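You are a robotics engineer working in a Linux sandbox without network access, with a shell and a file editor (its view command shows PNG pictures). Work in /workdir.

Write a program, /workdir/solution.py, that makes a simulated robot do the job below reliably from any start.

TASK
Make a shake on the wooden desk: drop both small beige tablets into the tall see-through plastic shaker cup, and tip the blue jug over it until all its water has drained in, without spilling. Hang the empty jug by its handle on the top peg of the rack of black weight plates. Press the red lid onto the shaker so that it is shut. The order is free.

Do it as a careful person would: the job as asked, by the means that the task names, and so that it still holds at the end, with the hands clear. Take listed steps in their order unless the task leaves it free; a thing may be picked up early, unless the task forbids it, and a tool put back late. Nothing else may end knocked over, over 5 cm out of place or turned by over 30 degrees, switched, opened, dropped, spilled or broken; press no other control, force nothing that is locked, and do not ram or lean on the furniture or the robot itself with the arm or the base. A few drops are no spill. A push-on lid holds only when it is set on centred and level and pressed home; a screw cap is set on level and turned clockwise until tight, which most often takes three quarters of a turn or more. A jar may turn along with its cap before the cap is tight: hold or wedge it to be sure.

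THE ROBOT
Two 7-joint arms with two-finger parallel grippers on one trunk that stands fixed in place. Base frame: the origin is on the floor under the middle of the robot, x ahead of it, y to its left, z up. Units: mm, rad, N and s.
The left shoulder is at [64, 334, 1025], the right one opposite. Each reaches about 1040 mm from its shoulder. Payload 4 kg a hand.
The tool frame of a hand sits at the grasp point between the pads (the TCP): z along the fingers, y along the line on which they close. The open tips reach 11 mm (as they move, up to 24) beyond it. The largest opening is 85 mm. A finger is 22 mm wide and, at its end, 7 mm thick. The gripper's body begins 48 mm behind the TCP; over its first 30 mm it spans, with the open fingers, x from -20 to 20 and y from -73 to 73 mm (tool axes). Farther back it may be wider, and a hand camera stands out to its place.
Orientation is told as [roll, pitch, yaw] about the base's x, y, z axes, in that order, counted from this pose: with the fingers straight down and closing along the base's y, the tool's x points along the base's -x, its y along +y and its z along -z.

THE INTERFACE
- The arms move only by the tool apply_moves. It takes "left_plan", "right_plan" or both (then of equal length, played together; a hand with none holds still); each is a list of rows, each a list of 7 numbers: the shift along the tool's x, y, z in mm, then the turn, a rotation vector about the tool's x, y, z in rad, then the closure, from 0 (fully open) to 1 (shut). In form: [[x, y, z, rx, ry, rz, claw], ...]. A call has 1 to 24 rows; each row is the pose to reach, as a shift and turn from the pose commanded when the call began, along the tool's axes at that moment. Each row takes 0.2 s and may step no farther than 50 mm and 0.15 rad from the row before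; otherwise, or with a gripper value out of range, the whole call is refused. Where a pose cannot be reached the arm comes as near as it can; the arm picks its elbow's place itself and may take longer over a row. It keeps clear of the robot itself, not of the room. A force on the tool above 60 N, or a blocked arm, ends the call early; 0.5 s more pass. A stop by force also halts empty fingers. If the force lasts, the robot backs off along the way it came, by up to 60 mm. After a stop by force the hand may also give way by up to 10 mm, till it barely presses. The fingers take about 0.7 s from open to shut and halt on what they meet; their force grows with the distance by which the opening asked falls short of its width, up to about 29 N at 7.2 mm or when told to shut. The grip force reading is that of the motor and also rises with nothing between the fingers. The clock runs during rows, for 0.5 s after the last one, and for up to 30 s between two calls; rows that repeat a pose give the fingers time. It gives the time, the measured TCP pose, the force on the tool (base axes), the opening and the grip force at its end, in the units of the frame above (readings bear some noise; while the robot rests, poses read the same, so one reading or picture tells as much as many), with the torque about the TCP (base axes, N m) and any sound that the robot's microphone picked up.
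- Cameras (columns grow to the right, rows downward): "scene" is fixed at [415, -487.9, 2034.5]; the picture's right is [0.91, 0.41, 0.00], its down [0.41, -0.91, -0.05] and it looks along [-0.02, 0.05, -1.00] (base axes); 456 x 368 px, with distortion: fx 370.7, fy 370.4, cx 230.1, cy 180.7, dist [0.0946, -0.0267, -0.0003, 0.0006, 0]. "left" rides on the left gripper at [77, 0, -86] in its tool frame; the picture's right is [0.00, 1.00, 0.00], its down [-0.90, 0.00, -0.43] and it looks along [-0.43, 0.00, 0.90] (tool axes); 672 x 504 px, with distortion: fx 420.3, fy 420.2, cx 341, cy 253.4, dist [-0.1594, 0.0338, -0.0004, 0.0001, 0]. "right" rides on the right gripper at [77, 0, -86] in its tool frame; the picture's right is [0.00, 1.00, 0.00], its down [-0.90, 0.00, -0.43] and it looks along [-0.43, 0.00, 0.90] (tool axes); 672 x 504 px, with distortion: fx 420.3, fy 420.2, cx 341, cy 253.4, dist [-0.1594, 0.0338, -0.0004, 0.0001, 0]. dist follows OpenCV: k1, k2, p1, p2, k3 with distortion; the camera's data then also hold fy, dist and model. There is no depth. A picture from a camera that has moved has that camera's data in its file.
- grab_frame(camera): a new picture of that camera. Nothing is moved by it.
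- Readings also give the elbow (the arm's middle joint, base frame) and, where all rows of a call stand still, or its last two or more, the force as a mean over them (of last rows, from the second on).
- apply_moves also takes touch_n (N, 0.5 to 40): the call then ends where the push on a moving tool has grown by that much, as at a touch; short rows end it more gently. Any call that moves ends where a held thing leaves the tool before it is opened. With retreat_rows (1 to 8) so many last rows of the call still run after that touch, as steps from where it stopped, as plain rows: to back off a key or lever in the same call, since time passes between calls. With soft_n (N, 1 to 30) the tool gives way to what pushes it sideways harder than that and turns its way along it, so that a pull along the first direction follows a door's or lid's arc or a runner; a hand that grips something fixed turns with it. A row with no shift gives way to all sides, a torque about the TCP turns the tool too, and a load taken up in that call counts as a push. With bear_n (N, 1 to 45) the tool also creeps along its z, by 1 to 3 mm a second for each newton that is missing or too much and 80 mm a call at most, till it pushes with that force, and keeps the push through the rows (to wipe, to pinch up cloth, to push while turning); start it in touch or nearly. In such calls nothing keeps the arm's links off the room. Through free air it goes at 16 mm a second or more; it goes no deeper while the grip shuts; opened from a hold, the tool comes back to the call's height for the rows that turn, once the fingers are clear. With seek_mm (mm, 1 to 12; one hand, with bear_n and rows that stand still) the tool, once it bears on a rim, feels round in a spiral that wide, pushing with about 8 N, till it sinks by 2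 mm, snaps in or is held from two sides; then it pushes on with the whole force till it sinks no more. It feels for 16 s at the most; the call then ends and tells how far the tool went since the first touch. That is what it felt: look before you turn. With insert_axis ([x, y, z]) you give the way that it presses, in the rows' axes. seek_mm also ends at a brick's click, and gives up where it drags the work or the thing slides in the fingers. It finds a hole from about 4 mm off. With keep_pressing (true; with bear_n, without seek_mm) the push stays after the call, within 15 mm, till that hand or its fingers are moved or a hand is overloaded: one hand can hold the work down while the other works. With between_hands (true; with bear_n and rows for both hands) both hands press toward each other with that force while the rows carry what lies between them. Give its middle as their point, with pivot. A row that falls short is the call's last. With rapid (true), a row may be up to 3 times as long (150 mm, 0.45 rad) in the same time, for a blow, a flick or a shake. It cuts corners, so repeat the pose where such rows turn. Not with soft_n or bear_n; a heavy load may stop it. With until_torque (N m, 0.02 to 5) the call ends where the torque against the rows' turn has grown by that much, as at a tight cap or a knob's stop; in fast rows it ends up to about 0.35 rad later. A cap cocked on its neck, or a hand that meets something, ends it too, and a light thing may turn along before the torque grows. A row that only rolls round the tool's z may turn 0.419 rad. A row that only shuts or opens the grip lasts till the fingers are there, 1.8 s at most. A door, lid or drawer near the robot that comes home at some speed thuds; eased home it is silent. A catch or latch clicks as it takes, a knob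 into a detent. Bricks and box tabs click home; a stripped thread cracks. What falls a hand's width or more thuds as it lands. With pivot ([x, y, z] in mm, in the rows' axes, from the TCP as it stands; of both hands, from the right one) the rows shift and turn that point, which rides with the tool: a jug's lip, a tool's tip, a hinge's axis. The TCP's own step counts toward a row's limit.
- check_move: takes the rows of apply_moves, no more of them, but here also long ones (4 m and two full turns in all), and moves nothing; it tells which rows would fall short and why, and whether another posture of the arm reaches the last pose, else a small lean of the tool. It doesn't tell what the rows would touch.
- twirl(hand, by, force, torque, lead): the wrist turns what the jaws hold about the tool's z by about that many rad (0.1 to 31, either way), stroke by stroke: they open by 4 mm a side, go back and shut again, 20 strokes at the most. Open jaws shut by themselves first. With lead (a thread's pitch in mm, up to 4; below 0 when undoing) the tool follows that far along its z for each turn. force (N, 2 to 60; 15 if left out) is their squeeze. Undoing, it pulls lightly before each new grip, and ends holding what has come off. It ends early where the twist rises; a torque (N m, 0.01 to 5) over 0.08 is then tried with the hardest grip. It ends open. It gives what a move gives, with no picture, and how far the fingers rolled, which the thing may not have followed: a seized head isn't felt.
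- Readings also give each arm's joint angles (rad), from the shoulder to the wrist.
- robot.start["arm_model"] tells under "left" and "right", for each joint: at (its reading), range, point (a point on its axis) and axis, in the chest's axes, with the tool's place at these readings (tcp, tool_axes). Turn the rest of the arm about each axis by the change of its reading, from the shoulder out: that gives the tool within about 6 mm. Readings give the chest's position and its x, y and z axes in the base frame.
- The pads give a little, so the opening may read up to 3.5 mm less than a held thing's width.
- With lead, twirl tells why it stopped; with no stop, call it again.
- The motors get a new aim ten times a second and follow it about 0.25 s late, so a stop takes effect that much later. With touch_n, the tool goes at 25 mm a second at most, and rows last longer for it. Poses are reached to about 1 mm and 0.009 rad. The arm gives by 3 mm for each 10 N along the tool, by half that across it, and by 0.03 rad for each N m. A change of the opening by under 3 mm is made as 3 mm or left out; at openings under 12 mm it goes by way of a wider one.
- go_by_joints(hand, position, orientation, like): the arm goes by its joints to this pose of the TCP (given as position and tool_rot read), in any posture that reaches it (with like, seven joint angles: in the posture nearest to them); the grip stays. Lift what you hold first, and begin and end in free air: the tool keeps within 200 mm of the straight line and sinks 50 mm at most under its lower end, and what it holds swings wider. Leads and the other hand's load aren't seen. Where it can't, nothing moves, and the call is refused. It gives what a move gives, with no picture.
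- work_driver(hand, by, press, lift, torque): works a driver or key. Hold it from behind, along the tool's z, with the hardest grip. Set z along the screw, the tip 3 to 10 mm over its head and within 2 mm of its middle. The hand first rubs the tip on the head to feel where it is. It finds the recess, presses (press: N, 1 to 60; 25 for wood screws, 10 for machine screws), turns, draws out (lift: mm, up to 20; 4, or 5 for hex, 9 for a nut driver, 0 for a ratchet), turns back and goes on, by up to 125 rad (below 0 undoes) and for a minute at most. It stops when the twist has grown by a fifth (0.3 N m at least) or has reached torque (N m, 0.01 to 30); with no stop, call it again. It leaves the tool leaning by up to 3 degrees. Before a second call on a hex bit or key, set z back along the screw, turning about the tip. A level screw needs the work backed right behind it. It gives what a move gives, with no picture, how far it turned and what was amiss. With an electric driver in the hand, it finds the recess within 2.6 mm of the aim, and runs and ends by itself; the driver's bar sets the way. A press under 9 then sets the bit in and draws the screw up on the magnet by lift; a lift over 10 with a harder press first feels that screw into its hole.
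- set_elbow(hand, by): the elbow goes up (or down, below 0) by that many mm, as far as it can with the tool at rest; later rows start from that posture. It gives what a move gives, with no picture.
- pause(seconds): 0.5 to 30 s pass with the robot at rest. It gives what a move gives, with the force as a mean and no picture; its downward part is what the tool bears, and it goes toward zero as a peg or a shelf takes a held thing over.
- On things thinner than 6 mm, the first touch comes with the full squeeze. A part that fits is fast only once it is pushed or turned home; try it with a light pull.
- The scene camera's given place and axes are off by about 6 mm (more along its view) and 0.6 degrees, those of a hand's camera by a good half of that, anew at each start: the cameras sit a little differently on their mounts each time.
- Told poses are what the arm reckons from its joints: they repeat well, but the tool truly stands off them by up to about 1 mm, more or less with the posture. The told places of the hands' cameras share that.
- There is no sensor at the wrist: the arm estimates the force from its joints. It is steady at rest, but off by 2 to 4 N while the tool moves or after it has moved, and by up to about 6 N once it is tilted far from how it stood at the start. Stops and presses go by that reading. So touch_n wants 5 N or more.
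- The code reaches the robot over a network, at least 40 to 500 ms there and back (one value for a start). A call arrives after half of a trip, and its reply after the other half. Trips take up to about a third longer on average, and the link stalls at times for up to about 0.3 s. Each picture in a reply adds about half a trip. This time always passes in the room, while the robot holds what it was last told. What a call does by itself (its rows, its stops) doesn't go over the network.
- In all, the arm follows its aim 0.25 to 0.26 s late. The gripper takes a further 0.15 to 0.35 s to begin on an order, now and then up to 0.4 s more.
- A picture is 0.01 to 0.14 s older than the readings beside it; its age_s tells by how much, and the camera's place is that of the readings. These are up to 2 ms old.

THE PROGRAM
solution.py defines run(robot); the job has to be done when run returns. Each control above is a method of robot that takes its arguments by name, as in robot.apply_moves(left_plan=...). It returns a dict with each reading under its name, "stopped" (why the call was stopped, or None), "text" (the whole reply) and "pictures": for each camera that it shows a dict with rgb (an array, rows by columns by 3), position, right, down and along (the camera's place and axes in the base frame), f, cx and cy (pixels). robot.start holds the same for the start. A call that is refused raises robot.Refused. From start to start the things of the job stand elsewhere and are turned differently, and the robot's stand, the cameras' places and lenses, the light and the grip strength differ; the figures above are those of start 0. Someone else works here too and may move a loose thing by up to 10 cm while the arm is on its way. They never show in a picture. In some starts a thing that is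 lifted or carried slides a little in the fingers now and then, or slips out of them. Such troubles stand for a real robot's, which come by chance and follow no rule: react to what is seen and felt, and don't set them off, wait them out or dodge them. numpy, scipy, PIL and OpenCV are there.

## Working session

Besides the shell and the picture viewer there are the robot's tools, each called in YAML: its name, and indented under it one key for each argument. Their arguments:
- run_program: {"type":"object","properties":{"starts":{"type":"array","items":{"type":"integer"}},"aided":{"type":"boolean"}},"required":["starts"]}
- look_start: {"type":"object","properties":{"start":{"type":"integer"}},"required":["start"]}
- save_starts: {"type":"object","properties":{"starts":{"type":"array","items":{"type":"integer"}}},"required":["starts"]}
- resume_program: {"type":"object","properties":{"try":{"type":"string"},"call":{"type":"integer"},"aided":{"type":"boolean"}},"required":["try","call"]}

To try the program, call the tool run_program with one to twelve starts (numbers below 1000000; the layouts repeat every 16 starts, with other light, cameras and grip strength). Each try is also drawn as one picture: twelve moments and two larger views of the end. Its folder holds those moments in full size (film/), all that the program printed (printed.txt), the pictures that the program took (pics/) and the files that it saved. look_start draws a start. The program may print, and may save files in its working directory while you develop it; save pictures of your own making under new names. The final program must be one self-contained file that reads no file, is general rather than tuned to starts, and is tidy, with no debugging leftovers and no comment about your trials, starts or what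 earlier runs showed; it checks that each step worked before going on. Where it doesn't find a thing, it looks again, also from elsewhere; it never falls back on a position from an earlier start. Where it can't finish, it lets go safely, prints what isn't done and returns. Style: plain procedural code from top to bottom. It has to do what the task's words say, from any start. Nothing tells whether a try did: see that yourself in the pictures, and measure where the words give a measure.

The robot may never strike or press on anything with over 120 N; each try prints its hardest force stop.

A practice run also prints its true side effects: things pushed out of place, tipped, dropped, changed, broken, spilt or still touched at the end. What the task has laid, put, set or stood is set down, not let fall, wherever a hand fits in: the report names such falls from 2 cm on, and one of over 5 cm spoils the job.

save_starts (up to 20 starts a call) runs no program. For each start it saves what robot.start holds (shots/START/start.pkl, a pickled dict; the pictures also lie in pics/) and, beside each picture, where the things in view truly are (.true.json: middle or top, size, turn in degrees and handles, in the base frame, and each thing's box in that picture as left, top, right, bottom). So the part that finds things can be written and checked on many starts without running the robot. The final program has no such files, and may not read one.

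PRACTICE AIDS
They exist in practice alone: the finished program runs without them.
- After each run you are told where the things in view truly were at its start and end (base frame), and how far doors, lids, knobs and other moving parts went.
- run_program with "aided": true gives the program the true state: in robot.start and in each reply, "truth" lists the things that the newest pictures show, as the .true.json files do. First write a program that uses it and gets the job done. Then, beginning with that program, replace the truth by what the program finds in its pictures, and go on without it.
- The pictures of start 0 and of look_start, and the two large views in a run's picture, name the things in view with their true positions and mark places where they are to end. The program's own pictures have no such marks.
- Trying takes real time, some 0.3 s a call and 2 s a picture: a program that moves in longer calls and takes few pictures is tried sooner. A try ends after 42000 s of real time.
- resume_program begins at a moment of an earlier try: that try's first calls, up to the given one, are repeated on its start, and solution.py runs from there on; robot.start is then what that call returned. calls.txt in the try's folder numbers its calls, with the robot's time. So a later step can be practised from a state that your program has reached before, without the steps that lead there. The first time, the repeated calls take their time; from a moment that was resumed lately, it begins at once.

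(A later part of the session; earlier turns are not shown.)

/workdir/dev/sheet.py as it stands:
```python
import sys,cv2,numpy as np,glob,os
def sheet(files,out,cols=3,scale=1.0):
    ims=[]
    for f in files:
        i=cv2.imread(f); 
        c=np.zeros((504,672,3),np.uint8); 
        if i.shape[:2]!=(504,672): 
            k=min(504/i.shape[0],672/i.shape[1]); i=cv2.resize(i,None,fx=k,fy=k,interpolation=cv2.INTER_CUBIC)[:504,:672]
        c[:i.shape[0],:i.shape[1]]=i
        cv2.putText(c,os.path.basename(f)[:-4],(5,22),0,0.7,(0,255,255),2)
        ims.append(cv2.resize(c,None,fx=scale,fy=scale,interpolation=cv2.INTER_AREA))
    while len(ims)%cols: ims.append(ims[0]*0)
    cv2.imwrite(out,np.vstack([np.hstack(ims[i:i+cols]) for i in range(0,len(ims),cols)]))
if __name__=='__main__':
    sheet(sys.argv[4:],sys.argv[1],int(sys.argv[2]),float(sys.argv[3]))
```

```bash
cd /workdir; python3 dev/sheet.py /tmp/a.png 4 0.6 runs/008_start0/pics/0{16,19,24,28,35,39,43,47}_right.png runs/008_start13/pics/0{11,14,18,42}_left.png; sed -n '635,860p' runs/008_start13/printed.txt | grep -v '^      \[\]' | cut -c1-190 | grep -v -E 'apply|fit jug 0.[0-4]' | head -150
```

```text
===== pour [] t=554
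  -- take ['jug'] t=554
  begin right 220/30 cost 6.2
#283 look right [ 0.4 -2.   3.4] 
      [0.38, 0.34, 0.33, 0.32, 0.29]
      [0.78]
      [0.58, 0.22]
    seen: jug [-312.5  -87.6] err[ 0.  -0.6 -0.4] moved1.9 | tablet 2 [-402.3  -33.5] err[ 5.8 -1.6] moved5.3
#286 look right [ 0.4 -2.   3.4] 
#289 look right [ 0.4 -2.   3.4] ('jug', [826.0, -151.0, 849.0], -6.0, 0)
      fit jug 0.82 [ 0.8 -0.5 -1.8]
    grip change (tool axes) [-0.2  0.1  2. ] [-0.6 -0.4 -0.1] tilt 0.6
  -- set_down ['right'] t=590
#292 look right [ 0.4 -2.   3.4] ('jug', [775.0, -203.0, 864.0], -91.0, 1)
      fit jug 0.68 [ 1.2  0.8 -1.5]
      fit jug 0.76 [-17.  -14.6   0.8]
    grip change (tool axes) [-0.7  0.1  1.3] [ 1.9  0.8 -3.6] tilt 1.0
#298 look right [ 0.3 -2.   3.4] 
      [0.79]
      [0.74]
      [0.73]
      [0.55]
    seen: jug [-360.1  -89.2] err[-1.5  0.3 -0.5] moved0.9 | lid [-560.1 -219.7] err moved2.7 | tablet 2 [-402.4  -31. ] err[4.  0.1] moved2.5
  -- take ['jug'] t=602
  begin right 340/30 cost 2.0
#301 look right [ 0.2 -2.   3.4] 
      [0.48, 0.47, 0.3, 0.25]
      [0.74]
      [0.53]
    seen: jug [-359.1  -91.4] err[ 0.9 -0.6 -0.4] moved2.4 | tablet 2 [-402.5  -35. ] err[ 6.7 -2.8] moved4.0
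#304 look right [ 0.2 -2.   3.4] 
#307 look right [ 0.2 -2.   3.4] ('jug', [775.0, -202.0, 849.0], -94.0, 0)
      fit jug 0.70 [-2.5 -0.1 -1.1]
      fit jug 0.73 [19.1 -7.8  1. ]
    grip change (tool axes) [0.  0.  1.4] [0.3 1.3 0.4] tilt 1.3
#310 look right [ 0.2 -2.   3.4] ('jug', [657.0, -410.0, 993.0], -90.0, 1)
      [1.42, 0.5, 0.47, 0.46, 0.36]
      [0.59, 0.23]
    seen: cup [-515.   -84.1] err[ 1.7 -0. ] moved4.1 | tablet 2 [-406.1  -36.9] err[ 5.5 -6.7] moved4.0
  -- tip ['right'] t=634
#311 look right [ 0.2 -2.   3.4] ('jug', [657.0, -410.0, 993.0], -90.0, 1)
      fit jug 0.71 [-0.2 -0.3  0.1]
    grip change (tool axes) [ 0.1  0.  -0. ] [0.2 0.  0.2] tilt 0.4
      [1.45, 0.51, 0.47, 0.45, 0.4]
      [0.59, 0.22]
    seen: cup [-515.   -84.1] err[ 1.7 -0. ] moved0.1 | tablet 2 [-405.8  -37. ] err[ 5.8 -6.6] moved0.3
#313 look right [ 0.2 -2.   3.4] ('jug', [661.0, -387.0, 991.0], -90.0, 13)
      fit jug 0.74 [0.4 0.6 0.1]
    grip change (tool axes) [ 0.   0.1 -0.1] [-0.4 -0.1 -0.1] tilt 12.2
      [1.57, 0.57, 0.48, 0.42, 0.39]
      [0.81]
      [0.46]
    seen: cup [-515.4  -84.3] err[ 1.6 -0.5] moved0.5 | lid [-557.4 -224.9] err moved5.9 | tablet 2 [-408.3  -35.4] err[ 2.9 -7.2] moved3.0
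#315 look right [ 0.2 -2.   3.4] ('jug', [660.0, -377.0, 985.0], -90.0, 26)
      fit jug 0.80 [-0.1 -0.1 -0.1]
    grip change (tool axes) [-0.  -0.1  0.1] [-0.1  0.   0.1] tilt 25.0
      [1.51, 0.53, 0.52, 0.41, 0.38]
      [0.81]
    seen: cup [-515.5  -83.8] err[ 1.1 -0.2] moved0.6 | lid [-557.7 -224.9] err moved0.3
#317 look right [ 0.2 -2.   3.4] ('jug', [660.0, -376.0, 989.0], -90.0, 39)
      fit jug 0.68 [-1.1 -1.4 -0.3]
      fit jug 0.67 [21.  -9.1  2.2]
      fit jug 0.74 [-22.6   6.9   3.2]
    grip change (tool axes) [-0.1 -0.1  0.4] [0.6 0.1 0.2] tilt 37.6
#319 look right [ 0.2 -2.   3.4] ('jug', [661.0, -375.0, 986.0], -90.0, 50)
      fit jug 0.74 [-0.9 -0.8  0.4]
    grip change (tool axes) [ 0.2 -0.1 -0.3] [0.5 0.3 0.4] tilt 48.5
#321 look right [ 0.2 -2.   3.4] ('jug', [661.0, -372.0, 986.0], -89.0, 62)
      fit jug 0.76 [-0.4 -0.5 -0.1]
    grip change (tool axes) [-0.1  0.2  0. ] [0.5 0.2 0.1] tilt 59.4
#323 look right [ 0.2 -2.   3.4] ('jug', [661.0, -363.0, 993.0], -88.0, 77)
      fit jug 0.69 [ 8.9 -3.1  0.7]
      fit jug 0.71 [-8.9  1.7  1.8]
    grip change (tool axes) [ 0.8 -0.4 -0.9] [  0.7 -24.    0.1] tilt 97.5
#325 look right [ 0.2 -2.   3.4] ('jug', [668.0, -348.0, 992.0], -82.0, 75)
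      fit jug 0.72 [-0.8 -1.  -0.1]
    grip change (tool axes) [-0.  -0.   0.1] [0.7 0.3 0.5] tilt 94.3
#327 look right [ 0.2 -2.   3.4] ('jug', [668.0, -332.0, 1002.0], 17.0, 90)
      fit jug 0.66 [-1.3 -1.6  0.5]
      fit jug 0.69 [-12.2   5.8   0.1]
      fit jug 0.69 [-22.4   6.3   4.1]
      fit jug 0.72 [ 9.  -1.9 -0.7]
    grip change (tool axes) [-0.3  0.4  1. ] [-0.6 24.1 -0.1] tilt 87.4
#330 look right [ 0.2 -2.   3.4] ('jug', [662.0, -311.0, 1018.0], 90.0, 121)
      fit jug 0.70 [ 1.   0.6 -0.1]
    grip change (tool axes) [-0.1  0.2  0.1] [-0.4 -0.5 -0.1] tilt 118.6
#333 look right [ 0.2 -2.   3.4] ('jug', [661.0, -413.0, 994.0], -90.0, 3)
  brought set the jug down cost 23.6 47
  -- set_down ['right'] t=691
#336 look right [ 0.2 -2.   3.4] ('jug', [761.0, -127.0, 865.0], 161.0, 2)
      fit jug 0.62 [ 2.7 -0.6 -2.1]
      fit jug 0.64 [18.8 -6.4  0.1]
      fit jug 0.52 [-10.    3.3  -1.6]
      fit jug 0.56 [-10.6   3.    0.9]
    grip change (tool axes) [-0.9  0.1  1.5] [-0.7  2.6  1.1] tilt 2.7
#342 look right [ 0.2 -2.   3.5] 
      [0.71, 0.3, 0.29]
      [0.71]
      [0.47]
    seen: jug [-323.5  -53.1] err[-2.2  0.5  0. ] moved4.0 | tablet 2 [-404.8  -30.6] err[ 2.  -1.3] moved6.0
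===== hang [] t=705
  -- take ['jug'] t=705
  begin right 220/15 cost 3.0
#345 look right [ 0.2 -2.   3.5] 
      [0.51, 0.35, 0.3, 0.29, 0.24]
      [0.11, 0.06]
      [0.38, 0.33, 0.21]
    seen: 
  -- withdraw ['right'] t=712
  begin right 0/180 cost 0.9
#348 look right [ 0.2 -2.   3.6] 
      [0.76, 0.49, 0.49, 0.41, 0.4]
      [0.72]
      [0.89, 0.25]
      [0.5, 0.34]
    seen: jug [-325.3  -54.2] err[-2.6 -1.4 -0.4] moved-1.0 | lid [-562.  -222.1] err moved5.1 | tablet 2 [-406.3  -31.3] err[ 1.5 -2.9] moved1.6
  begin right 220/15 cost 3.1
#350 look right [ 0.2 -2.   3.6] 
      [0.55, 0.46, 0.36, 0.3, 0.27]
      [0.13, 0.07]
      [0.4, 0.29]
    seen: 
  -- withdraw ['right'] t=733
  begin right 0/180 cost 1.0
#353 look right [ 0.2 -2.   3.7] 
      [0.74, 0.4, 0.4, 0.4, 0.37]
      [0.76]
      [0.85, 0.22]
      [0.52]
    seen: jug [-325.4  -54.1] err[-2.8 -1.4 -0.3] moved-1.0 | lid [-562.  -221.8] err moved0.3 | tablet 2 [-407.3  -31.2] err[ 0.7 -3.5] moved1.0
  begin right 220/15 cost 3.1
#355 look right [ 0.2 -2.   3.6] 
      [0.57, 0.45, 0.38, 0.31, 0.26]
      [0.08, 0.06]
      [0.41, 0.32]
    seen: 
  -- withdraw ['right'] t=755
  begin right 0/180 cost 1.0
#358 look right [ 0.2 -2.   3.7] 
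      [0.76, 0.41, 0.4, 0.39, 0.31]
      [0.7]
      [0.65, 0.12]
      [0.46]
    seen: jug [-325.4  -54.3] err[-2.7 -1.6 -0.3] moved-1.0 | lid [-562.1 -222.2] err moved0.4 | tablet 2 [-406.4  -32. ] err[ 1.9 -3.4] moved1.2
  begin right 220/15 cost 3.1
#360 look right [ 0.2 -2.   3.6] 
      [0.57, 0.45, 0.29, 0.26, 0.25]
      [0.11, 0.06]
      [0.4, 0.3]
    seen: [ WARN:0@0.039] global loadsave.cpp:275 findDecoder imread_('runs/008_start0/pics/024_right.png'): can't open/read file: check file path/integrity
Traceback (most recent call last):
  File "/workdir/dev/sheet.py", line 15, in <module>
    sheet(sys.argv[4:],sys.argv[1],int(sys.argv[2]),float(sys.argv[3]))
    ~~~~~^^^^^^^^^^^^^^^^^^^^^^^^^^^^^^^^^^^^^^^^^^^^^^^^^^^^^^^^^^^^^^
  File "/workdir/dev/sheet.py", line 7, in sheet
    if i.shape[:2]!=(504,672):
       ^^^^^^^
AttributeError: 'NoneType' object has no attribute 'shape'
```

View /tmp/a.png

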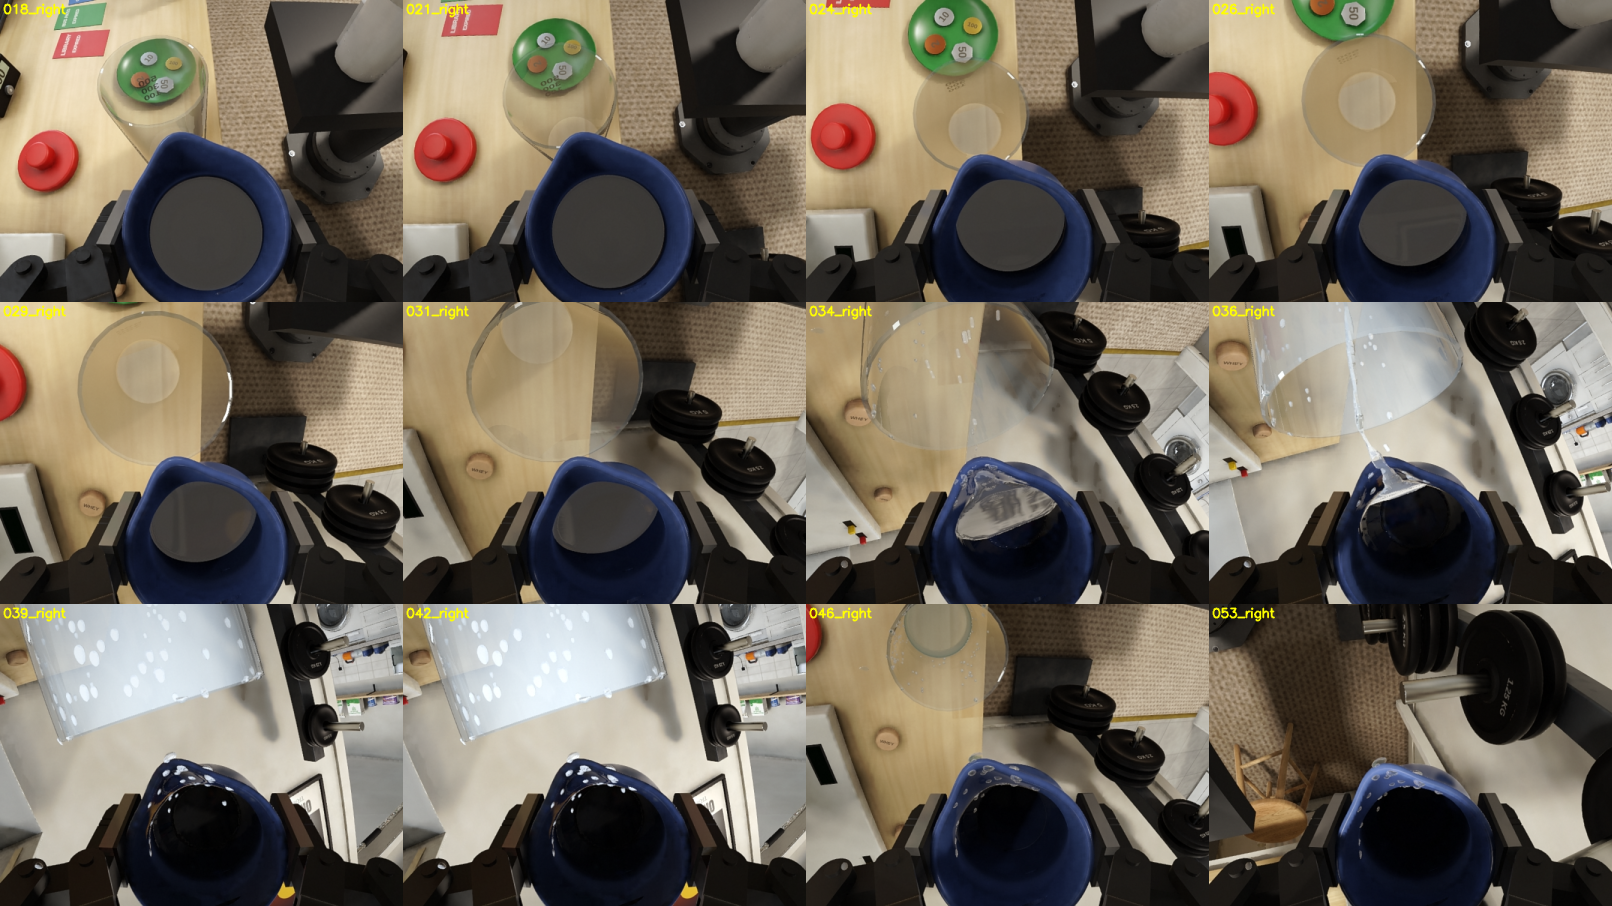

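```bash
cd /workdir && ls dev dev/src && wc dev/src/*.py dev/hooks.py && cat dev/src/a_head.py dev/src/b_kin.py dev/src/c_space.py
```

```text
dev:
base.py
e1.py
e2.py
e3.py
hooks.py
k0.py
k1.py
kin.py
m1.py
m2.py
m3.py
mock.py
o1.py
o2.py
o3.py
o4.py
off.py
sheet.py
src
t1.py
t2.py
util.py
v1.py
v2.py
v3.py
v4.py
v5.py
v6.py
v7.py
vis.py

dev/src:
a_head.py
b_kin.py
c_space.py
d_plan.py
e_move.py
f_see.py
g_look.py
h_ways.py
i_steps.py
  137   612  4419 dev/src/a_head.py
   83   575  4352 dev/src/b_kin.py
  166  1157  8432 dev/src/c_space.py
  104   578  4962 dev/src/d_plan.py
  170   872  7422 dev/src/e_move.py
  383  2515 19417 dev/src/f_see.py
   93   597  4613 dev/src/g_look.py
  205  1409 10556 dev/src/h_ways.py
  300  1333 12236 dev/src/i_steps.py
   76   303  4477 dev/hooks.py
 1717  9951 80886 total
"""Make a shake: pour the jug into the shaker, hang the jug up, drop both tablets in, press the lid on.

Lengths are in mm and poses are 4 x 4 matrices in the base frame. The program finds the desk, the rack
and the loose things in its pictures, and chooses hand, grip and posture for each step by testing many
candidates against the arms' reach and a model of the furniture.
"""
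import itertools

import cv2
import numpy as np
from scipy.optimize import least_squares
from scipy.sparse.csgraph import dijkstra
from scipy.spatial.transform import Rotation

HANDS = ("right", "left")
TABLETS = ("tablet 1", "tablet 2")
DEG = np.pi / 180

# Shapes. Each thing's frame stands in the middle of its foot; the jug's x points to its handle.
CUP_RADIUS, CUP_HEIGHT = 37.0, 150.0
TABLET_RADIUS, TABLET_HEIGHT = 15.0, 16.0
LID_RADIUS, LID_HEIGHT, KNOB_RADIUS, KNOB_TOP = 39.0, 14.0, 15.5, 32.0
JUG_LIP = np.array([-38.0, 0.0, 100.0])
JUG_HOLE = np.array([49.5, 0.0, 65.0])
HANDLE_PATH = np.array([(29, 85), (40.1, 87.8), (52.1, 88.1), (63.5, 82.6), (70, 73.1), (71.7, 63.4), (67.5, 52.6),
                        (59.9, 41.9), (49.5, 32.6), (34.8, 26.5)])
PEG_RADIUS, PEG_FREE, PLATE_RADIUS = 12.5, 110.0, 65.0
DESK_HEIGHT, DESK_THICKNESS, PEG_HEIGHT = 780.0, 30.0, 1119.5
CAMERA_PLACE = np.array([77.0, 0.0, -86.0])

# The part of the desk that is searched, in the desk's frame.
MAP_STEP = 1.25
MAP_X, MAP_Y = np.arange(-800, 40, MAP_STEP), np.arange(-370, 60, MAP_STEP)
DEBUG = False

ARM = {}      # each arm's dimensions and joint ranges
STATE = {}    # the newest readings, the commanded poses and what the hands hold
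WORLD = {}    # the poses of the things found so far


class Trouble(Exception):
    """A step did not work."""


# ---------------------------------------------------------------- geometry

def unit(v):
    v = np.asarray(v, float)
    return v / np.linalg.norm(v, axis=-1, keepdims=True)


def wrap(angle):
    return (angle + np.pi) % (2 * np.pi) - np.pi


def grid(*axes):
    """All combinations of the given values, as one flat array for each."""
    return [g.ravel() for g in np.meshgrid(*axes, indexing="ij")]


def turn(axis, angle):
    """Poses turned about x, y or z."""
    k = "xyz".index(axis)
    i, j = (k + 1) % 3, (k + 2) % 3
    pose = np.zeros(np.shape(angle) + (4, 4))
    pose[..., k, k] = pose[..., 3, 3] = 1
    pose[..., i, i] = pose[..., j, j] = np.cos(angle)
    pose[..., j, i] = np.sin(angle)
    pose[..., i, j] = -pose[..., j, i]
    return pose


def shift(x, y, z):
    """Poses shifted along the axes."""
    place = np.stack(np.broadcast_arrays(x, y, z), -1)
    pose = np.zeros(place.shape[:-1] + (4, 4)) + np.eye(4)
    pose[..., :3, 3] = place
    return pose


def pose_of(place, rotvec=(0, 0, 0)):
    pose = shift(*place)
    pose[:3, :3] = Rotation.from_rotvec(rotvec).as_matrix()
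    return pose


def rotvec_of(pose):
    flat = Rotation.from_matrix(pose[..., :3, :3].reshape(-1, 3, 3)).as_rotvec()
    return flat.reshape(pose.shape[:-2] + (3,))


def inverse(pose):
    return np.linalg.inv(pose)


def carried(pose, points):
    """Points of a pose's own frame, in the outer frame."""
    return np.asarray(points, float) @ np.swapaxes(pose[..., :3, :3], -1, -2) + pose[..., None, :3, 3]


def spot(pose):
    return pose[..., :3, 3]


def heading(pose):
    return np.arctan2(pose[..., 1, 0], pose[..., 0, 0])


def apart(first, second):
    return np.linalg.norm(spot(first) - spot(second), axis=-1)


def raised(pose, height):
    return shift(0, 0, height) @ pose


def between(first, last, step, swing):
    """Evenly spaced poses after the first up to the last, along a new leading axis."""
    change = inverse(first) @ last
    move, twist = spot(change), rotvec_of(change)
    count = max(1, int(np.ceil(max(np.linalg.norm(move, axis=-1).max() / step,
                                   np.linalg.norm(twist, axis=-1).max() / swing))))
    share = (np.arange(1, count + 1) / count).reshape((-1,) + (1,) * move.ndim)
    parts = shift(*np.moveaxis(share * move, -1, 0))
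    parts[..., :3, :3] = Rotation.from_rotvec((share * twist).reshape(-1, 3)).as_matrix().reshape(
        parts.shape[:-2] + (3, 3))
    return first @ parts


DOWN = np.diag([-1.0, 1.0, -1.0, 1.0])


def leaning(side, lean):
    """Tool poses that point down while the wrist leans toward a side, with the camera on top."""
    return turn("z", side) @ turn("y", lean) @ DOWN


# ---------------------------------------------------------------- the arms' kinematics

def learn_arms(start):
    """Unbend each arm's model to read off its link lengths."""
    for hand in HANDS:
        model = start["arm_model"][hand]
        pose, points, signs = np.eye(4), [], []
        for angle, point, axis in zip(model["at"], np.array(model["point"]), unit(model["axis"])):
            points.append(carried(pose, [point])[0])
            signs.append(np.sign((pose[:3, :3] @ axis).sum()))
            pose = pose @ pose_of(point, -angle * axis) @ shift(*-point)
        tool = np.eye(4)
        tool[:3, :3] = np.round(pose[:3, :3] @ np.transpose(model["tool_axes"]))
        ARM[hand] = {
            "shoulder": np.add(start["chest position"], [points[0][0], points[0][1], points[1][2]]),
            "upper": np.array([0, points[2][1] - points[0][1], points[3][2] - points[1][2]]),
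            "fore": np.array([0, points[5][1] - points[2][1], points[5][2] - points[3][2]]),
            "hand": carried(pose, [model["tcp"]])[0, 2] - points[5][2],
            "tool": tool, "signs": np.array(signs), "range": np.transpose(model["range"])}


def forward(hand, joints):
    """The tool's pose, a point on each joint's axis and each axis."""
    arm = ARM[hand]
    angles = np.moveaxis(joints * arm["signs"], -1, 0)
    links = list(itertools.accumulate((turn(a, angle)[..., :3, :3] for a, angle in zip("zyzyzyz", angles)),
                                      np.matmul))
    elbow = arm["shoulder"] + links[1] @ arm["upper"]
    wrist = elbow + links[3] @ arm["fore"]
    tool = shift(*np.moveaxis(wrist + links[6][..., 2] * arm["hand"], -1, 0))
    tool[..., :3, :3] = links[6] @ arm["tool"][:3, :3]
    points = np.stack([arm["shoulder"] + 0 * elbow] * 2 + [elbow] * 2 + [wrist] * 3, -2)
    axes = np.stack([link[..., 2 - j % 2] * arm["signs"][j] for j, link in enumerate(links)], -2)
    return tool, points, axes


def wrist_of(hand, tool):
    """The wrist's place, counted from the shoulder."""
    return spot(tool) - tool[..., :3, 2] * ARM[hand]["hand"] - ARM[hand]["shoulder"]


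def joint_slack(hand, joints):
    """How far a posture is from its nearest joint limit."""
    low, high = ARM[hand]["range"]
    return np.minimum(joints - low, high - joints).min(-1)


def postures(hand, tool):
    """Many postures for each tool pose; those out of reach hold NaN."""
    arm = ARM[hand]
    (_, a, upper), (_, b, fore) = arm["upper"], arm["fore"]
    t3, bend = grid(np.linspace(-2.4, 2.4, 17), [1, -1])
    wrist = wrist_of(hand, tool)[..., None, :]
    along, across = 2 * upper * fore, 2 * a * fore * np.sin(t3)
    rest = (wrist ** 2).sum(-1) - a * a - b * b - upper ** 2 - fore ** 2 - 2 * a * b * np.cos(t3)
    with np.errstate(invalid="ignore"):
        t4 = np.arctan2(across, along) + np.arccos(rest / np.hypot(along, across))
        vx = fore * np.sin(t4) * np.cos(t3) - b * np.sin(t3)
        vy = fore * np.sin(t4) * np.sin(t3) + b * np.cos(t3) + a
        out = np.sqrt(wrist[..., 0] ** 2 + wrist[..., 1] ** 2 - vy ** 2)
    t1 = np.arctan2(wrist[..., 1], wrist[..., 0]) - np.arctan2(vy, out)
    t2 = np.arctan2(out, wrist[..., 2]) - np.arctan2(vx, upper + fore * np.cos(t4))
    t3 = t3 + 0 * t1
    forearm = turn("z", t1) @ turn("y", t2) @ turn("z", t3) @ turn("y", t4)
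    m = np.swapaxes(forearm, -1, -2)[..., :3, :3] @ (tool @ arm["tool"].T)[..., None, :3, :3]
    t5 = np.arctan2(bend * m[..., 1, 2], bend * m[..., 0, 2])
    t6 = bend * np.arccos(np.clip(m[..., 2, 2], -1, 1))
    t7 = np.arctan2(bend * m[..., 2, 1], -bend * m[..., 2, 0])
    return wrap(np.stack([t1, t2, t3, t4, t5, t6, t7], -1) * arm["signs"])


def track(hand, joints, tool):
    """The posture at a nearby pose, reached with the least motion, and how far it falls short."""
    for _ in range(3):
        now, points, axes = forward(hand, joints)
        slope = np.concatenate([np.cross(axes, spot(now)[..., None, :] - points) / 300, axes], -1)
        error = np.concatenate([(spot(tool) - spot(now)) / 300,
                                np.cross(now[..., :3, :3], tool[..., :3, :3], axis=-2).sum(-1) / 2], -1)
        normal = np.swapaxes(slope, -1, -2) @ slope + 1e-4 * np.eye(6)
        joints = joints + (slope @ np.linalg.solve(normal, error[..., None]))[..., 0]
    return joints, 300 * np.linalg.norm(error, axis=-1)


# ---------------------------------------------------------------- free space

def block(name, frame, xs, ys, zs):
    sizes = np.array([xs, ys, zs], float)
    return name, frame @ shift(*sizes.mean(1)), (sizes[:, 1] - sizes[:, 0]) / 2, 0.0


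def drum(name, frame, radius, low, high):
    return name, frame @ shift(0, 0, (low + high) / 2), np.array([0, 0, (high - low) / 2]), radius


def solids(without=()):
    """Everything that stands in the arms' way. The desk's frame lies on its front corner by the wall,
    with x toward the wall and y off the desk; the rack's lies at the top peg's tip, with x along it."""
    base = np.eye(4)
    found = [block("robot", base, (-100, 160), (-430, 430), (0, 745)),
             drum("robot", shift(-30, 0, 0), 35, 700, 2000)]
    if "desk" in WORLD:
        desk = WORLD["desk"]
        found += [block("desk", desk, (-2000, 0), (-800, 0), (-800, 0)),
                  block("wall", desk, (15, 400), (-800, 1500), (-800, 1500)),
                  block("wall", desk, (-15, 400), (50, 700), (550, 1500)),
                  block("booth", desk, (-468, -50), (-800, -192), (0, 32)),
                  block("booth", desk, (-180, -70), (-240, -205), (0, 48)),
                  block("booth", desk, (-468, -50), (-800, -243), (0, 333)),
                  block("clutter", desk, (-2000, -468), (-800, -300), (0, 200)),
                  block("clutter", desk, (-2000, -800), (-800, -15), (0, 100)),
                  block("clutter", desk, (-2000, -960), (-800, 0), (0, 230)),
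                  drum("clutter", desk @ shift(-667, -82, 0), 58, 0, 18),
                  block("shelf", desk, (-2000, 0), (-800, -450), (560, 900))]
        if "rack" not in WORLD:
            found.append(block("rack", desk, (-270, 0), (150, 1000), (-800, 490)))
        if not all(name in WORLD for name in ("cup", "jug")):
            found.append(block("unknown", desk, (-1000, 0), (-300, 10), (0, CUP_HEIGHT)))
    if "rack" in WORLD:
        rack = WORLD["rack"]
        along = rack @ turn("y", np.pi / 2)
        found += [drum("peg", along, PEG_RADIUS, 0, PEG_FREE),
                  drum("rack", along, PLATE_RADIUS + 3, PEG_FREE, 150),
                  block("rack", rack, (148, 202), (-27, 27), (-1200, 135)),
                  block("rack", rack, (-2, 150), (-15, 15), (-1200, -205)),
                  block("rack", rack, (95, 150), (-85, 85), (-1200, -138)),
                  block("rack", rack, (50, 150), (-120, 120), (-1200, -340))]
    if "cup" in WORLD:
        found.append(drum("cup", WORLD["cup"], CUP_RADIUS + 1, 0, CUP_HEIGHT))
    if "lid" in WORLD:
        found += [drum("lid", WORLD["lid"], LID_RADIUS, 0, LID_HEIGHT),
                  drum("lid", WORLD["lid"], KNOB_RADIUS, 0, KNOB_TOP)]
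    if "jug" in WORLD:
        found += [drum("jug", WORLD["jug"], 38, 0, 100), block("jug", WORLD["jug"], (0, 76), (-6, 6), (24, 92))]
    found += [drum(name, WORLD[name], TABLET_RADIUS, 0, TABLET_HEIGHT) for name in TABLETS if name in WORLD]
    return [solid for solid in found if solid[0] not in without]


def gap(points, radii, bodies, far=80.0):
    """The least distance from each set of balls to the solids."""
    least = np.full(points.shape[:-2], far)
    if least.size == 0:
        return least
    cloud = points.reshape(-1, 3).T.astype(np.float32)
    middle = (cloud.max(1) + cloud.min(1)) / 2
    spread = cloud.max(1) - middle
    for _, frame, half, radius in bodies:
        back = inverse(frame).astype(np.float32)
        away = np.abs(carried(back, [middle])[0]) - np.abs(back[:3, :3]) @ spread - half - [radius, radius, 0]
        if away.max() > far + radii.max():
            continue
        local = np.abs(back[:3, :3] @ cloud + back[:3, 3:]) - half.astype(np.float32)[:, None]
        local = np.maximum(local, 0)
        side = np.maximum(np.sqrt(local[0] ** 2 + local[1] ** 2) - np.float32(radius), 0)
        distance = np.sqrt(side ** 2 + local[2] ** 2).reshape(points.shape[:-1])
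        least = np.minimum(least, (distance - radii).min(-1))
    return least


def fingertip(opening):
    """How far the fingers' ends reach beyond the TCP."""
    return np.sqrt(57.0 ** 2 - (opening / 2 - 5.5) ** 2) - 33


def hand_balls(opening):
    """Balls (x, y, z, radius) in the tool's frame that cover the pads, and the rest of the hand."""
    y, tip = opening / 2, fingertip(opening)
    corners = list(itertools.product((-1, 1), (-1, 1)))
    pads = [(4 * i, (y + 6) * j, tip - back, 8) for i, j in corners for back in (7, 20, 33)]
    rest = [(7 * i, out * j, z, 13) for i, j in corners
            for out, z in ((y + 18, tip - 52), (y / 2 + 39, tip - 72), (60, tip - 96))]
    rest += [(0, 18 * j, -70, 22) for j in (-1, 1)] + [(82, 7 * j, -97, 19) for j in (-1, 1)]
    rest += [(-32, 0, -100, 25)] + [(58, 30 * j, -156, 20) for j in (-1, 0, 1)]
    rest += [(0, 0, z, 44) for z in (-105, -145, -190, -235)] + [(0, 0, -275, 52), (0, 0, -310, 62)]
    return np.array(pads, float), np.array(rest, float)


def ring(radius, z, size, count=6):
    return [(radius * np.cos(a), radius * np.sin(a), z, size) for a in np.arange(count) * 2 * np.pi / count]


LOAD_BALLS = {
    "jug": np.array([(0, 0, 39, 39), (0, 0, 70, 32), (50, 0, 82, 11), (65, 0, 67, 11), (57, 0, 45, 11),
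                     (-30, 0, 92, 9)] + ring(19, 10, 11) + ring(24, 92, 9)),
    "lid": np.array(ring(31, 7, 9, 12) + [(0, 0, 17, 17)]),
    "tablet": np.array(ring(8, 8, 9)),
}


def arm_balls(hand, joints):
    """Balls that cover the upper arm and the forearm."""
    points = forward(hand, joints)[1]
    share = np.linspace(0.2, 1, 5)[:, None]
    shoulder, elbow, wrist = points[..., :1, :], points[..., 2:3, :], points[..., 4:5, :]
    balls = np.concatenate([shoulder + share * (elbow - shoulder), elbow + share * (wrist - elbow)], -2)
    return balls, np.array([58, 52, 52, 58, 70, 58, 50, 46, 50, 62], float)


def kind_of(name):
    return "tablet" if name in TABLETS else name


def other_of(hand):
    return HANDS[1 - HANDS.index(hand)]


def robot_gap(hand, points, radii, other_joints):
    """The least distance from each set of balls to the other arm."""
    other = other_of(hand)
    balls, sizes = arm_balls(other, other_joints)
    tool = forward(other, other_joints)[0]
    balls = np.vstack([balls, carried(tool, [(0, 0, -30), (25, 0, -110), (15, 0, -190)]),
                       ARM[other]["shoulder"] - [(0, 0, 0), (0, 0, 100), (0, 0, 200)]])
    sizes = np.concatenate([sizes, [80, 85, 70, 70, 60, 60]])
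    square = (points ** 2).sum(-1)[..., None] - 2 * points @ balls.T + (balls ** 2).sum(-1)
    return (np.sqrt(np.maximum(square, 0)) - sizes - radii[:, None]).min((-1, -2))


def leg(opening=85.0, load=None, without=(), touching=()):
    """What holds on a stretch of a way: the opening, the thing held, the solids that do not count
    at all, and those that the pads and the thing held may touch."""
    return {"opening": opening, "load": load, "without": [load, *without], "touching": touching}


def hand_gap(hand, tool, grip, stretch):
    """How clear the hand and its load are. The grip is the tool's pose in the load's frame."""
    pads, rest = hand_balls(stretch["opening"])
    column = drum("robot", shift(*ARM[hand]["shoulder"]), 85, -300, 70)
    bodies = solids(stretch["without"]) + [column]
    untouched = [solid for solid in bodies if solid[0] not in stretch["touching"]]
    least = np.minimum(gap(carried(tool, rest[:, :3]), rest[:, 3], bodies),
                       gap(carried(tool, pads[:, :3]), pads[:, 3], untouched))
    if stretch["load"]:
        balls = LOAD_BALLS[kind_of(stretch["load"])]
        least = np.minimum(least, gap(carried(tool @ inverse(grip), balls[:, :3]), balls[:, 3], untouched))
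    return least


def arm_gap(hand, joints, stretch, other_joints):
    """How clear the arm is of the room, of its own hand and of the other arm."""
    balls, sizes = arm_balls(hand, joints)
    room = gap(balls, sizes, solids(stretch["without"]))
    reach = 90 if stretch["load"] == "jug" else 0
    fist = carried(forward(hand, joints)[0], [(0, 0, reach / 2), (0, 0, -30), (25, 0, -110), (15, 0, -190)])
    own = np.linalg.norm(fist[..., :3, None, :] - balls[..., None, :4, :], axis=-1).min((-1, -2)) - 140
    sizes = np.concatenate([sizes, [reach, 80, 85, 70]])
    other = robot_gap(hand, np.concatenate([balls, fist], -2), sizes, other_joints) - 10
    return np.minimum(np.minimum(room, own), other)
```

```bash
cd /workdir && cat dev/src/d_plan.py dev/src/e_move.py
```

```text
# ---------------------------------------------------------------- choosing among ways

def joints_now(hand):
    return np.array(STATE["reading"][hand + "_joint angles"], float)


def rest_posture(hand):
    """Folded above its own shoulder, turned a little outward."""
    outward = np.sign(ARM[hand]["shoulder"][1])
    return np.array([0.5 * outward, -0.45, 0, 1.9, 0, 1.55, 0]) * ARM[hand]["signs"]


def resting(hand):
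    return np.abs(joints_now(hand) - rest_posture(hand)).max() < 0.25


def penalty(value, least, plenty):
    """Nothing from plenty on, growing toward the least that will do, endless below it."""
    with np.errstate(invalid="ignore"):
        return np.where(value >= least, 3 * (np.maximum(plenty - value, 0) / (plenty - least)) ** 2, np.inf)


def rate_ways(hand, way, legs, grips, costs, from_here, wanted):
    """Costs of candidate ways, and the posture to begin each in. The arm's postures are tried for the
    most promising ones only, till the wanted number is found. The other arm is taken to be at rest."""
    count = way.shape[1]
    span = np.linalg.norm(wrist_of(hand, way), axis=-1)
    costs = costs + penalty(735 - span.max(0), 6, 30) + penalty(span.min(0), 260, 300)

    tightest = np.full(count, 80.0)
    for k, stretch in enumerate(legs):
        live = np.flatnonzero(np.isfinite(costs))
        for some in np.array_split(live, len(live) // 2000 + 1) if len(live) else []:
            poses = between(way[max(k - 1, 0), some], way[k, some], 30, 0.2)
            tightest[some] = np.minimum(tightest[some], hand_gap(hand, poses, grips[some], stretch).min(0))
        costs[tightest < 2] = np.inf
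    costs += penalty(tightest, 2, 25)

    rated, starts = np.full(count, np.inf), np.zeros((count, 7))
    order = np.argsort(costs)[:np.isfinite(costs).sum()]
    batch = 600 if from_here else 60
    for n, some in enumerate(np.array_split(order, len(order) // batch + 1) if len(order) else []):
        if costs[some[0]] + 0.5 * n > np.sort(rated)[:wanted][-1] or n > 30:
            break
        first = np.tile(joints_now(hand), (len(some), 1, 1)) if from_here else postures(hand, way[0, some])
        with np.errstate(invalid="ignore"):
            which, variant = np.nonzero(joint_slack(hand, first) > (-1 if from_here else 0.1))
        which, first = some[which], first[which, variant]
        strain = rate_postures(hand, first, way[:, which], legs)
        strain += 0.15 * np.linalg.norm(first - joints_now(hand), axis=-1)
        for i in np.argsort(-strain):
            rated[which[i]], starts[which[i]] = costs[which[i]] + strain[i], first[i]
    return rated + (not resting(other_of(hand))), starts


def rate_postures(hand, joints, way, legs):
    """The strain of following ways from given postures: nearness to limits and solids, and motion."""
    other = rest_posture(other_of(hand))
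    joints = joints.copy()
    worst, motion = np.zeros(len(joints)), np.zeros(len(joints))
    for k, stretch in enumerate(legs):
        live = np.flatnonzero(np.isfinite(worst))
        if not len(live):
            break
        for tool in between(way[max(k - 1, 0), live], way[k, live], 35, 0.17):
            moved, short = track(hand, joints[live], tool)
            step = np.abs(moved - joints[live]).max(-1)
            strain = (penalty(joint_slack(hand, moved), 0.08, 0.45) + penalty(-step, -0.6, -0.3)
                      + penalty(arm_gap(hand, moved, stretch, other), 12, 70) + penalty(-short, -3, -2))
            worst[live] = np.maximum(worst[live], strain)
            motion[live] += step
            joints[live] = moved
    return worst + 0.1 * motion


def best_ways(way, legs, grips=np.eye(4), costs=0.0, hands=HANDS, from_here=False, wanted=1):
    """Plans for the best candidates, the very best first.

    A way is a list of key poses of the tool, each an array over the candidates; legs[k] holds on the
    stretch that ends at key k. The costs may be given for each hand."""
    way = np.stack(np.broadcast_arrays(*way)).reshape(len(way), -1, 4, 4)
    grips, plans = np.broadcast_to(grips, way.shape[1:]), []
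    for hand in hands if way.shape[1] else ():
        own = costs[hand] if isinstance(costs, dict) else costs
        rated, starts = rate_ways(hand, way, legs, grips, own, from_here, wanted)
        plans += [{"hand": hand, "index": i, "cost": rated[i], "posture": starts[i], "way": way[:, i], "grip": grips[i]}
                  for i in np.argsort(rated)[:wanted] if np.isfinite(rated[i])]
    return sorted(plans, key=lambda plan: plan["cost"])


def first_of(plans, aim):
    if not plans:
        raise Trouble(f"the arms find no way to {aim}")
    return plans[0]


def least_costs(plans, groups, count):
    """For each hand, the lowest cost in each group of candidates."""
    costs = {hand: np.full(count, np.inf) for hand in HANDS}
    for plan in reversed(plans):
        costs[plan["hand"]][groups[plan["index"]]] = plan["cost"]
    return costs


# ---------------------------------------------------------------- moving

GENTLY = 15.0, 0.07    # the shift and the turn of a row while water is carried


def tool_now(hand):
    reading = STATE["reading"]
    pose = shift(*reading[hand + "_position"])
    pose[:3, :3] = Rotation.from_euler("xyz", reading[hand + "_tool_rot"]).as_matrix()
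    return pose @ DOWN


def opening_now(hand):
    return STATE["reading"][hand + "_opening"]


def note(reading, hand, aim):
    """Keep a reply, and the pose that the hand is now commanded to."""
    STATE["reading"] = reading
    miss = inverse(aim) @ tool_now(hand)
    arrived = not reading["stopped"] and np.linalg.norm(spot(miss)) < 4 and np.linalg.norm(rotvec_of(miss)) < 0.04
    STATE["aim"][hand] = aim if arrived else tool_now(hand)
    return arrived


def send(robot, hand, poses, **options):
    """One call with a row for each pose. Tells whether the last one was reached."""
    change = inverse(STATE["aim"][hand]) @ poses
    closure = np.full((len(poses), 1), STATE["closure"][hand])
    rows = np.hstack([spot(change), rotvec_of(change), closure]).round(5).tolist()
    return note(robot.apply_moves(**{hand + "_plan": rows}, **options), hand, poses[-1])


def glide(robot, hand, keys, step=25.0, swing=0.08, **options):
    """Straight stretches through key poses, each call eased in and out. Tells whether it got there."""
    fine, last = [], STATE["aim"][hand]
    for key in keys:
        fine += list(between(last, key, step / 8, swing / 8))
        last = key
    fine = np.array([STATE["aim"][hand]] + fine)
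    for part in np.array_split(np.arange(1, len(fine)), int(np.ceil((len(fine) - 1) / 160))):
        count = int(np.ceil(len(part) / 8)) + 3
        pace = np.minimum(np.minimum(np.arange(count) + 1, count - np.arange(count)), 3)
        rows = part[0] - 1 + np.round(np.cumsum(pace) / pace.sum() * len(part)).astype(int)
        if not send(robot, hand, fine[rows], **options):
            return False
    return True


def move(robot, hand, keys, step=25.0, swing=0.08, **options):
    if not glide(robot, hand, keys, step, swing, **options):
        raise Trouble(f"the {hand} hand stopped short: {STATE['reading']['stopped'] or 'out of reach'}")


def fingers(robot, hand, opening):
    STATE["closure"][hand] = float(np.clip(1 - opening / 85, 0, 1))
    send(robot, hand, np.array([STATE["aim"][hand]] * 2))


def present_leg(hand):
    """The hand's opening and load as they are now, and its grip."""
    name, grip = STATE["held"].get(hand, (None, np.eye(4)))
    return leg(max(opening_now(hand), 20), name), grip


def route(hand, goal):
    """Postures that lead clear of everything from the present one to the goal."""
    stretch, grip = present_leg(hand)
    other = joints_now(other_of(hand))

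    def room(joints):
        return np.minimum(hand_gap(hand, forward(hand, joints)[0], grip, stretch),
                          arm_gap(hand, joints, stretch, other))

    ends = np.array([joints_now(hand), goal])
    chance = np.random.default_rng(STATE["routes"])
    STATE["routes"] += 1
    for margin, spread in ((35, 0.35), (25, 0.7), (10, 1.0)):
        anchors = np.vstack([ends, rest_posture(hand)])
        nodes = chance.dirichlet([0.5, 0.5, 0.25], 700) @ anchors + chance.normal(0, spread, (700, 7)) * chance.random(
            (700, 1))
        nodes = nodes[joint_slack(hand, nodes) > 0.1]
        nodes = np.vstack([ends, nodes[room(nodes) > margin][:300]])
        allowed = np.minimum(room(nodes) - 2, margin)
        lengths = np.abs(nodes[:, None] - nodes).max(-1) + 0.3 * np.linalg.norm(nodes[:, None] - nodes, axis=-1) + 0.4
        checked = set()
        for _ in range(400):
            before = dijkstra(lengths, indices=0, return_predecessors=True)[1]
            if before[1] < 0:
                break
            chain = [1]
            while chain[0] != 0:
                chain.insert(0, before[chain[0]])
            fresh = [pair for pair in zip(chain, chain[1:]) if pair not in checked]
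            if not fresh:
                return nodes[chain[1:]]
            for i, j in fresh:
                span = np.abs(nodes[j] - nodes[i]).max()
                share = np.linspace(0, 1, int(span / 0.03) + 3)
                needed = np.minimum(margin, np.minimum(allowed[i] + 80 * span * share,
                                                       allowed[j] + 80 * span * (1 - share)))
                checked.add((i, j))
                if (room(nodes[i] + share[:, None] * (nodes[j] - nodes[i])) < needed).any():
                    lengths[i, j] = lengths[j, i] = 0
    raise Trouble(f"no free route for the {hand} arm")


def hop(robot, hand, joints):
    tool = forward(hand, joints)[0]
    angles = Rotation.from_matrix((tool @ DOWN)[:3, :3]).as_euler("xyz")
    reading = robot.go_by_joints(hand=hand, position=spot(tool).tolist(), orientation=angles.tolist(),
                                 like=joints.tolist())
    if not note(reading, hand, tool):
        raise Trouble(f"the {hand} arm stopped on its way: {reading['stopped']}")


def travel(robot, hand, goal):
    """Go to a posture through free air, in hops so short that the arm keeps to the route."""
    for attempt in range(4):
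        try:
            for node in route(hand, goal) if np.abs(goal - joints_now(hand)).max() > 0.01 else []:
                first = joints_now(hand)
                count = int(np.abs((node - first) * [1, 1, 1, 1, 0.8, 1, 0.3]).max() * (1 + attempt)) + 1
                for k in range(1, count + 1):
                    hop(robot, hand, first + (node - first) * k / count)
            return
        except robot.Refused:
            continue
    raise Trouble(f"the {hand} arm found no way")


def rest(robot, hand):
    if not resting(hand):
        travel(robot, hand, rest_posture(hand))


def begin(robot, plan):
    """Bring the other arm to rest and this one, with open fingers, to the start of a planned way."""
    rest(robot, other_of(plan["hand"]))
    travel(robot, plan["hand"], plan["posture"])
    if opening_now(plan["hand"]) < 84:
        fingers(robot, plan["hand"], 85)


def bring(robot, hand, way, legs, costs, aim):
    """Carry a load to the start of the best of some ways: up and straight over to it where the arm can
    follow that, else by the joints. A jug with water in it only ever goes straight."""
    stretch, grip = present_leg(hand)
    here = STATE["aim"][hand]
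    above = raised(here, np.maximum(spot(way[0])[..., 2] - spot(here)[2], 0))
    straight = best_ways([above] + way, [stretch] * 2 + legs[1:], grip, costs, [hand], True)
    full = stretch["load"] == "jug" and "pour" not in STATE["done"]
    free = [] if full else best_ways(way, legs, grip, costs, [hand])
    if free and not (straight and straight[0]["cost"] < free[0]["cost"] + 2.5):
        travel(robot, hand, free[0]["posture"])
        return free[0]
    plan = first_of(straight, aim)
    move(robot, hand, plan["way"][:2], *(GENTLY if full else ()))
    return dict(plan, way=plan["way"][1:])


def withdraw(robot, hand):
    """Back away along the fingers and upward, as far as that is free."""
    back, up = grid([0, 45, 90], [0, 50, 100])
    stretch, grip = present_leg(hand)
    goals = raised(STATE["aim"][hand] @ shift(0, 0, -back), up)
    for plan in best_ways([goals], [stretch], grip, (190 - back - up) / 30, [hand], True):
        glide(robot, hand, plan["way"], 15)
```

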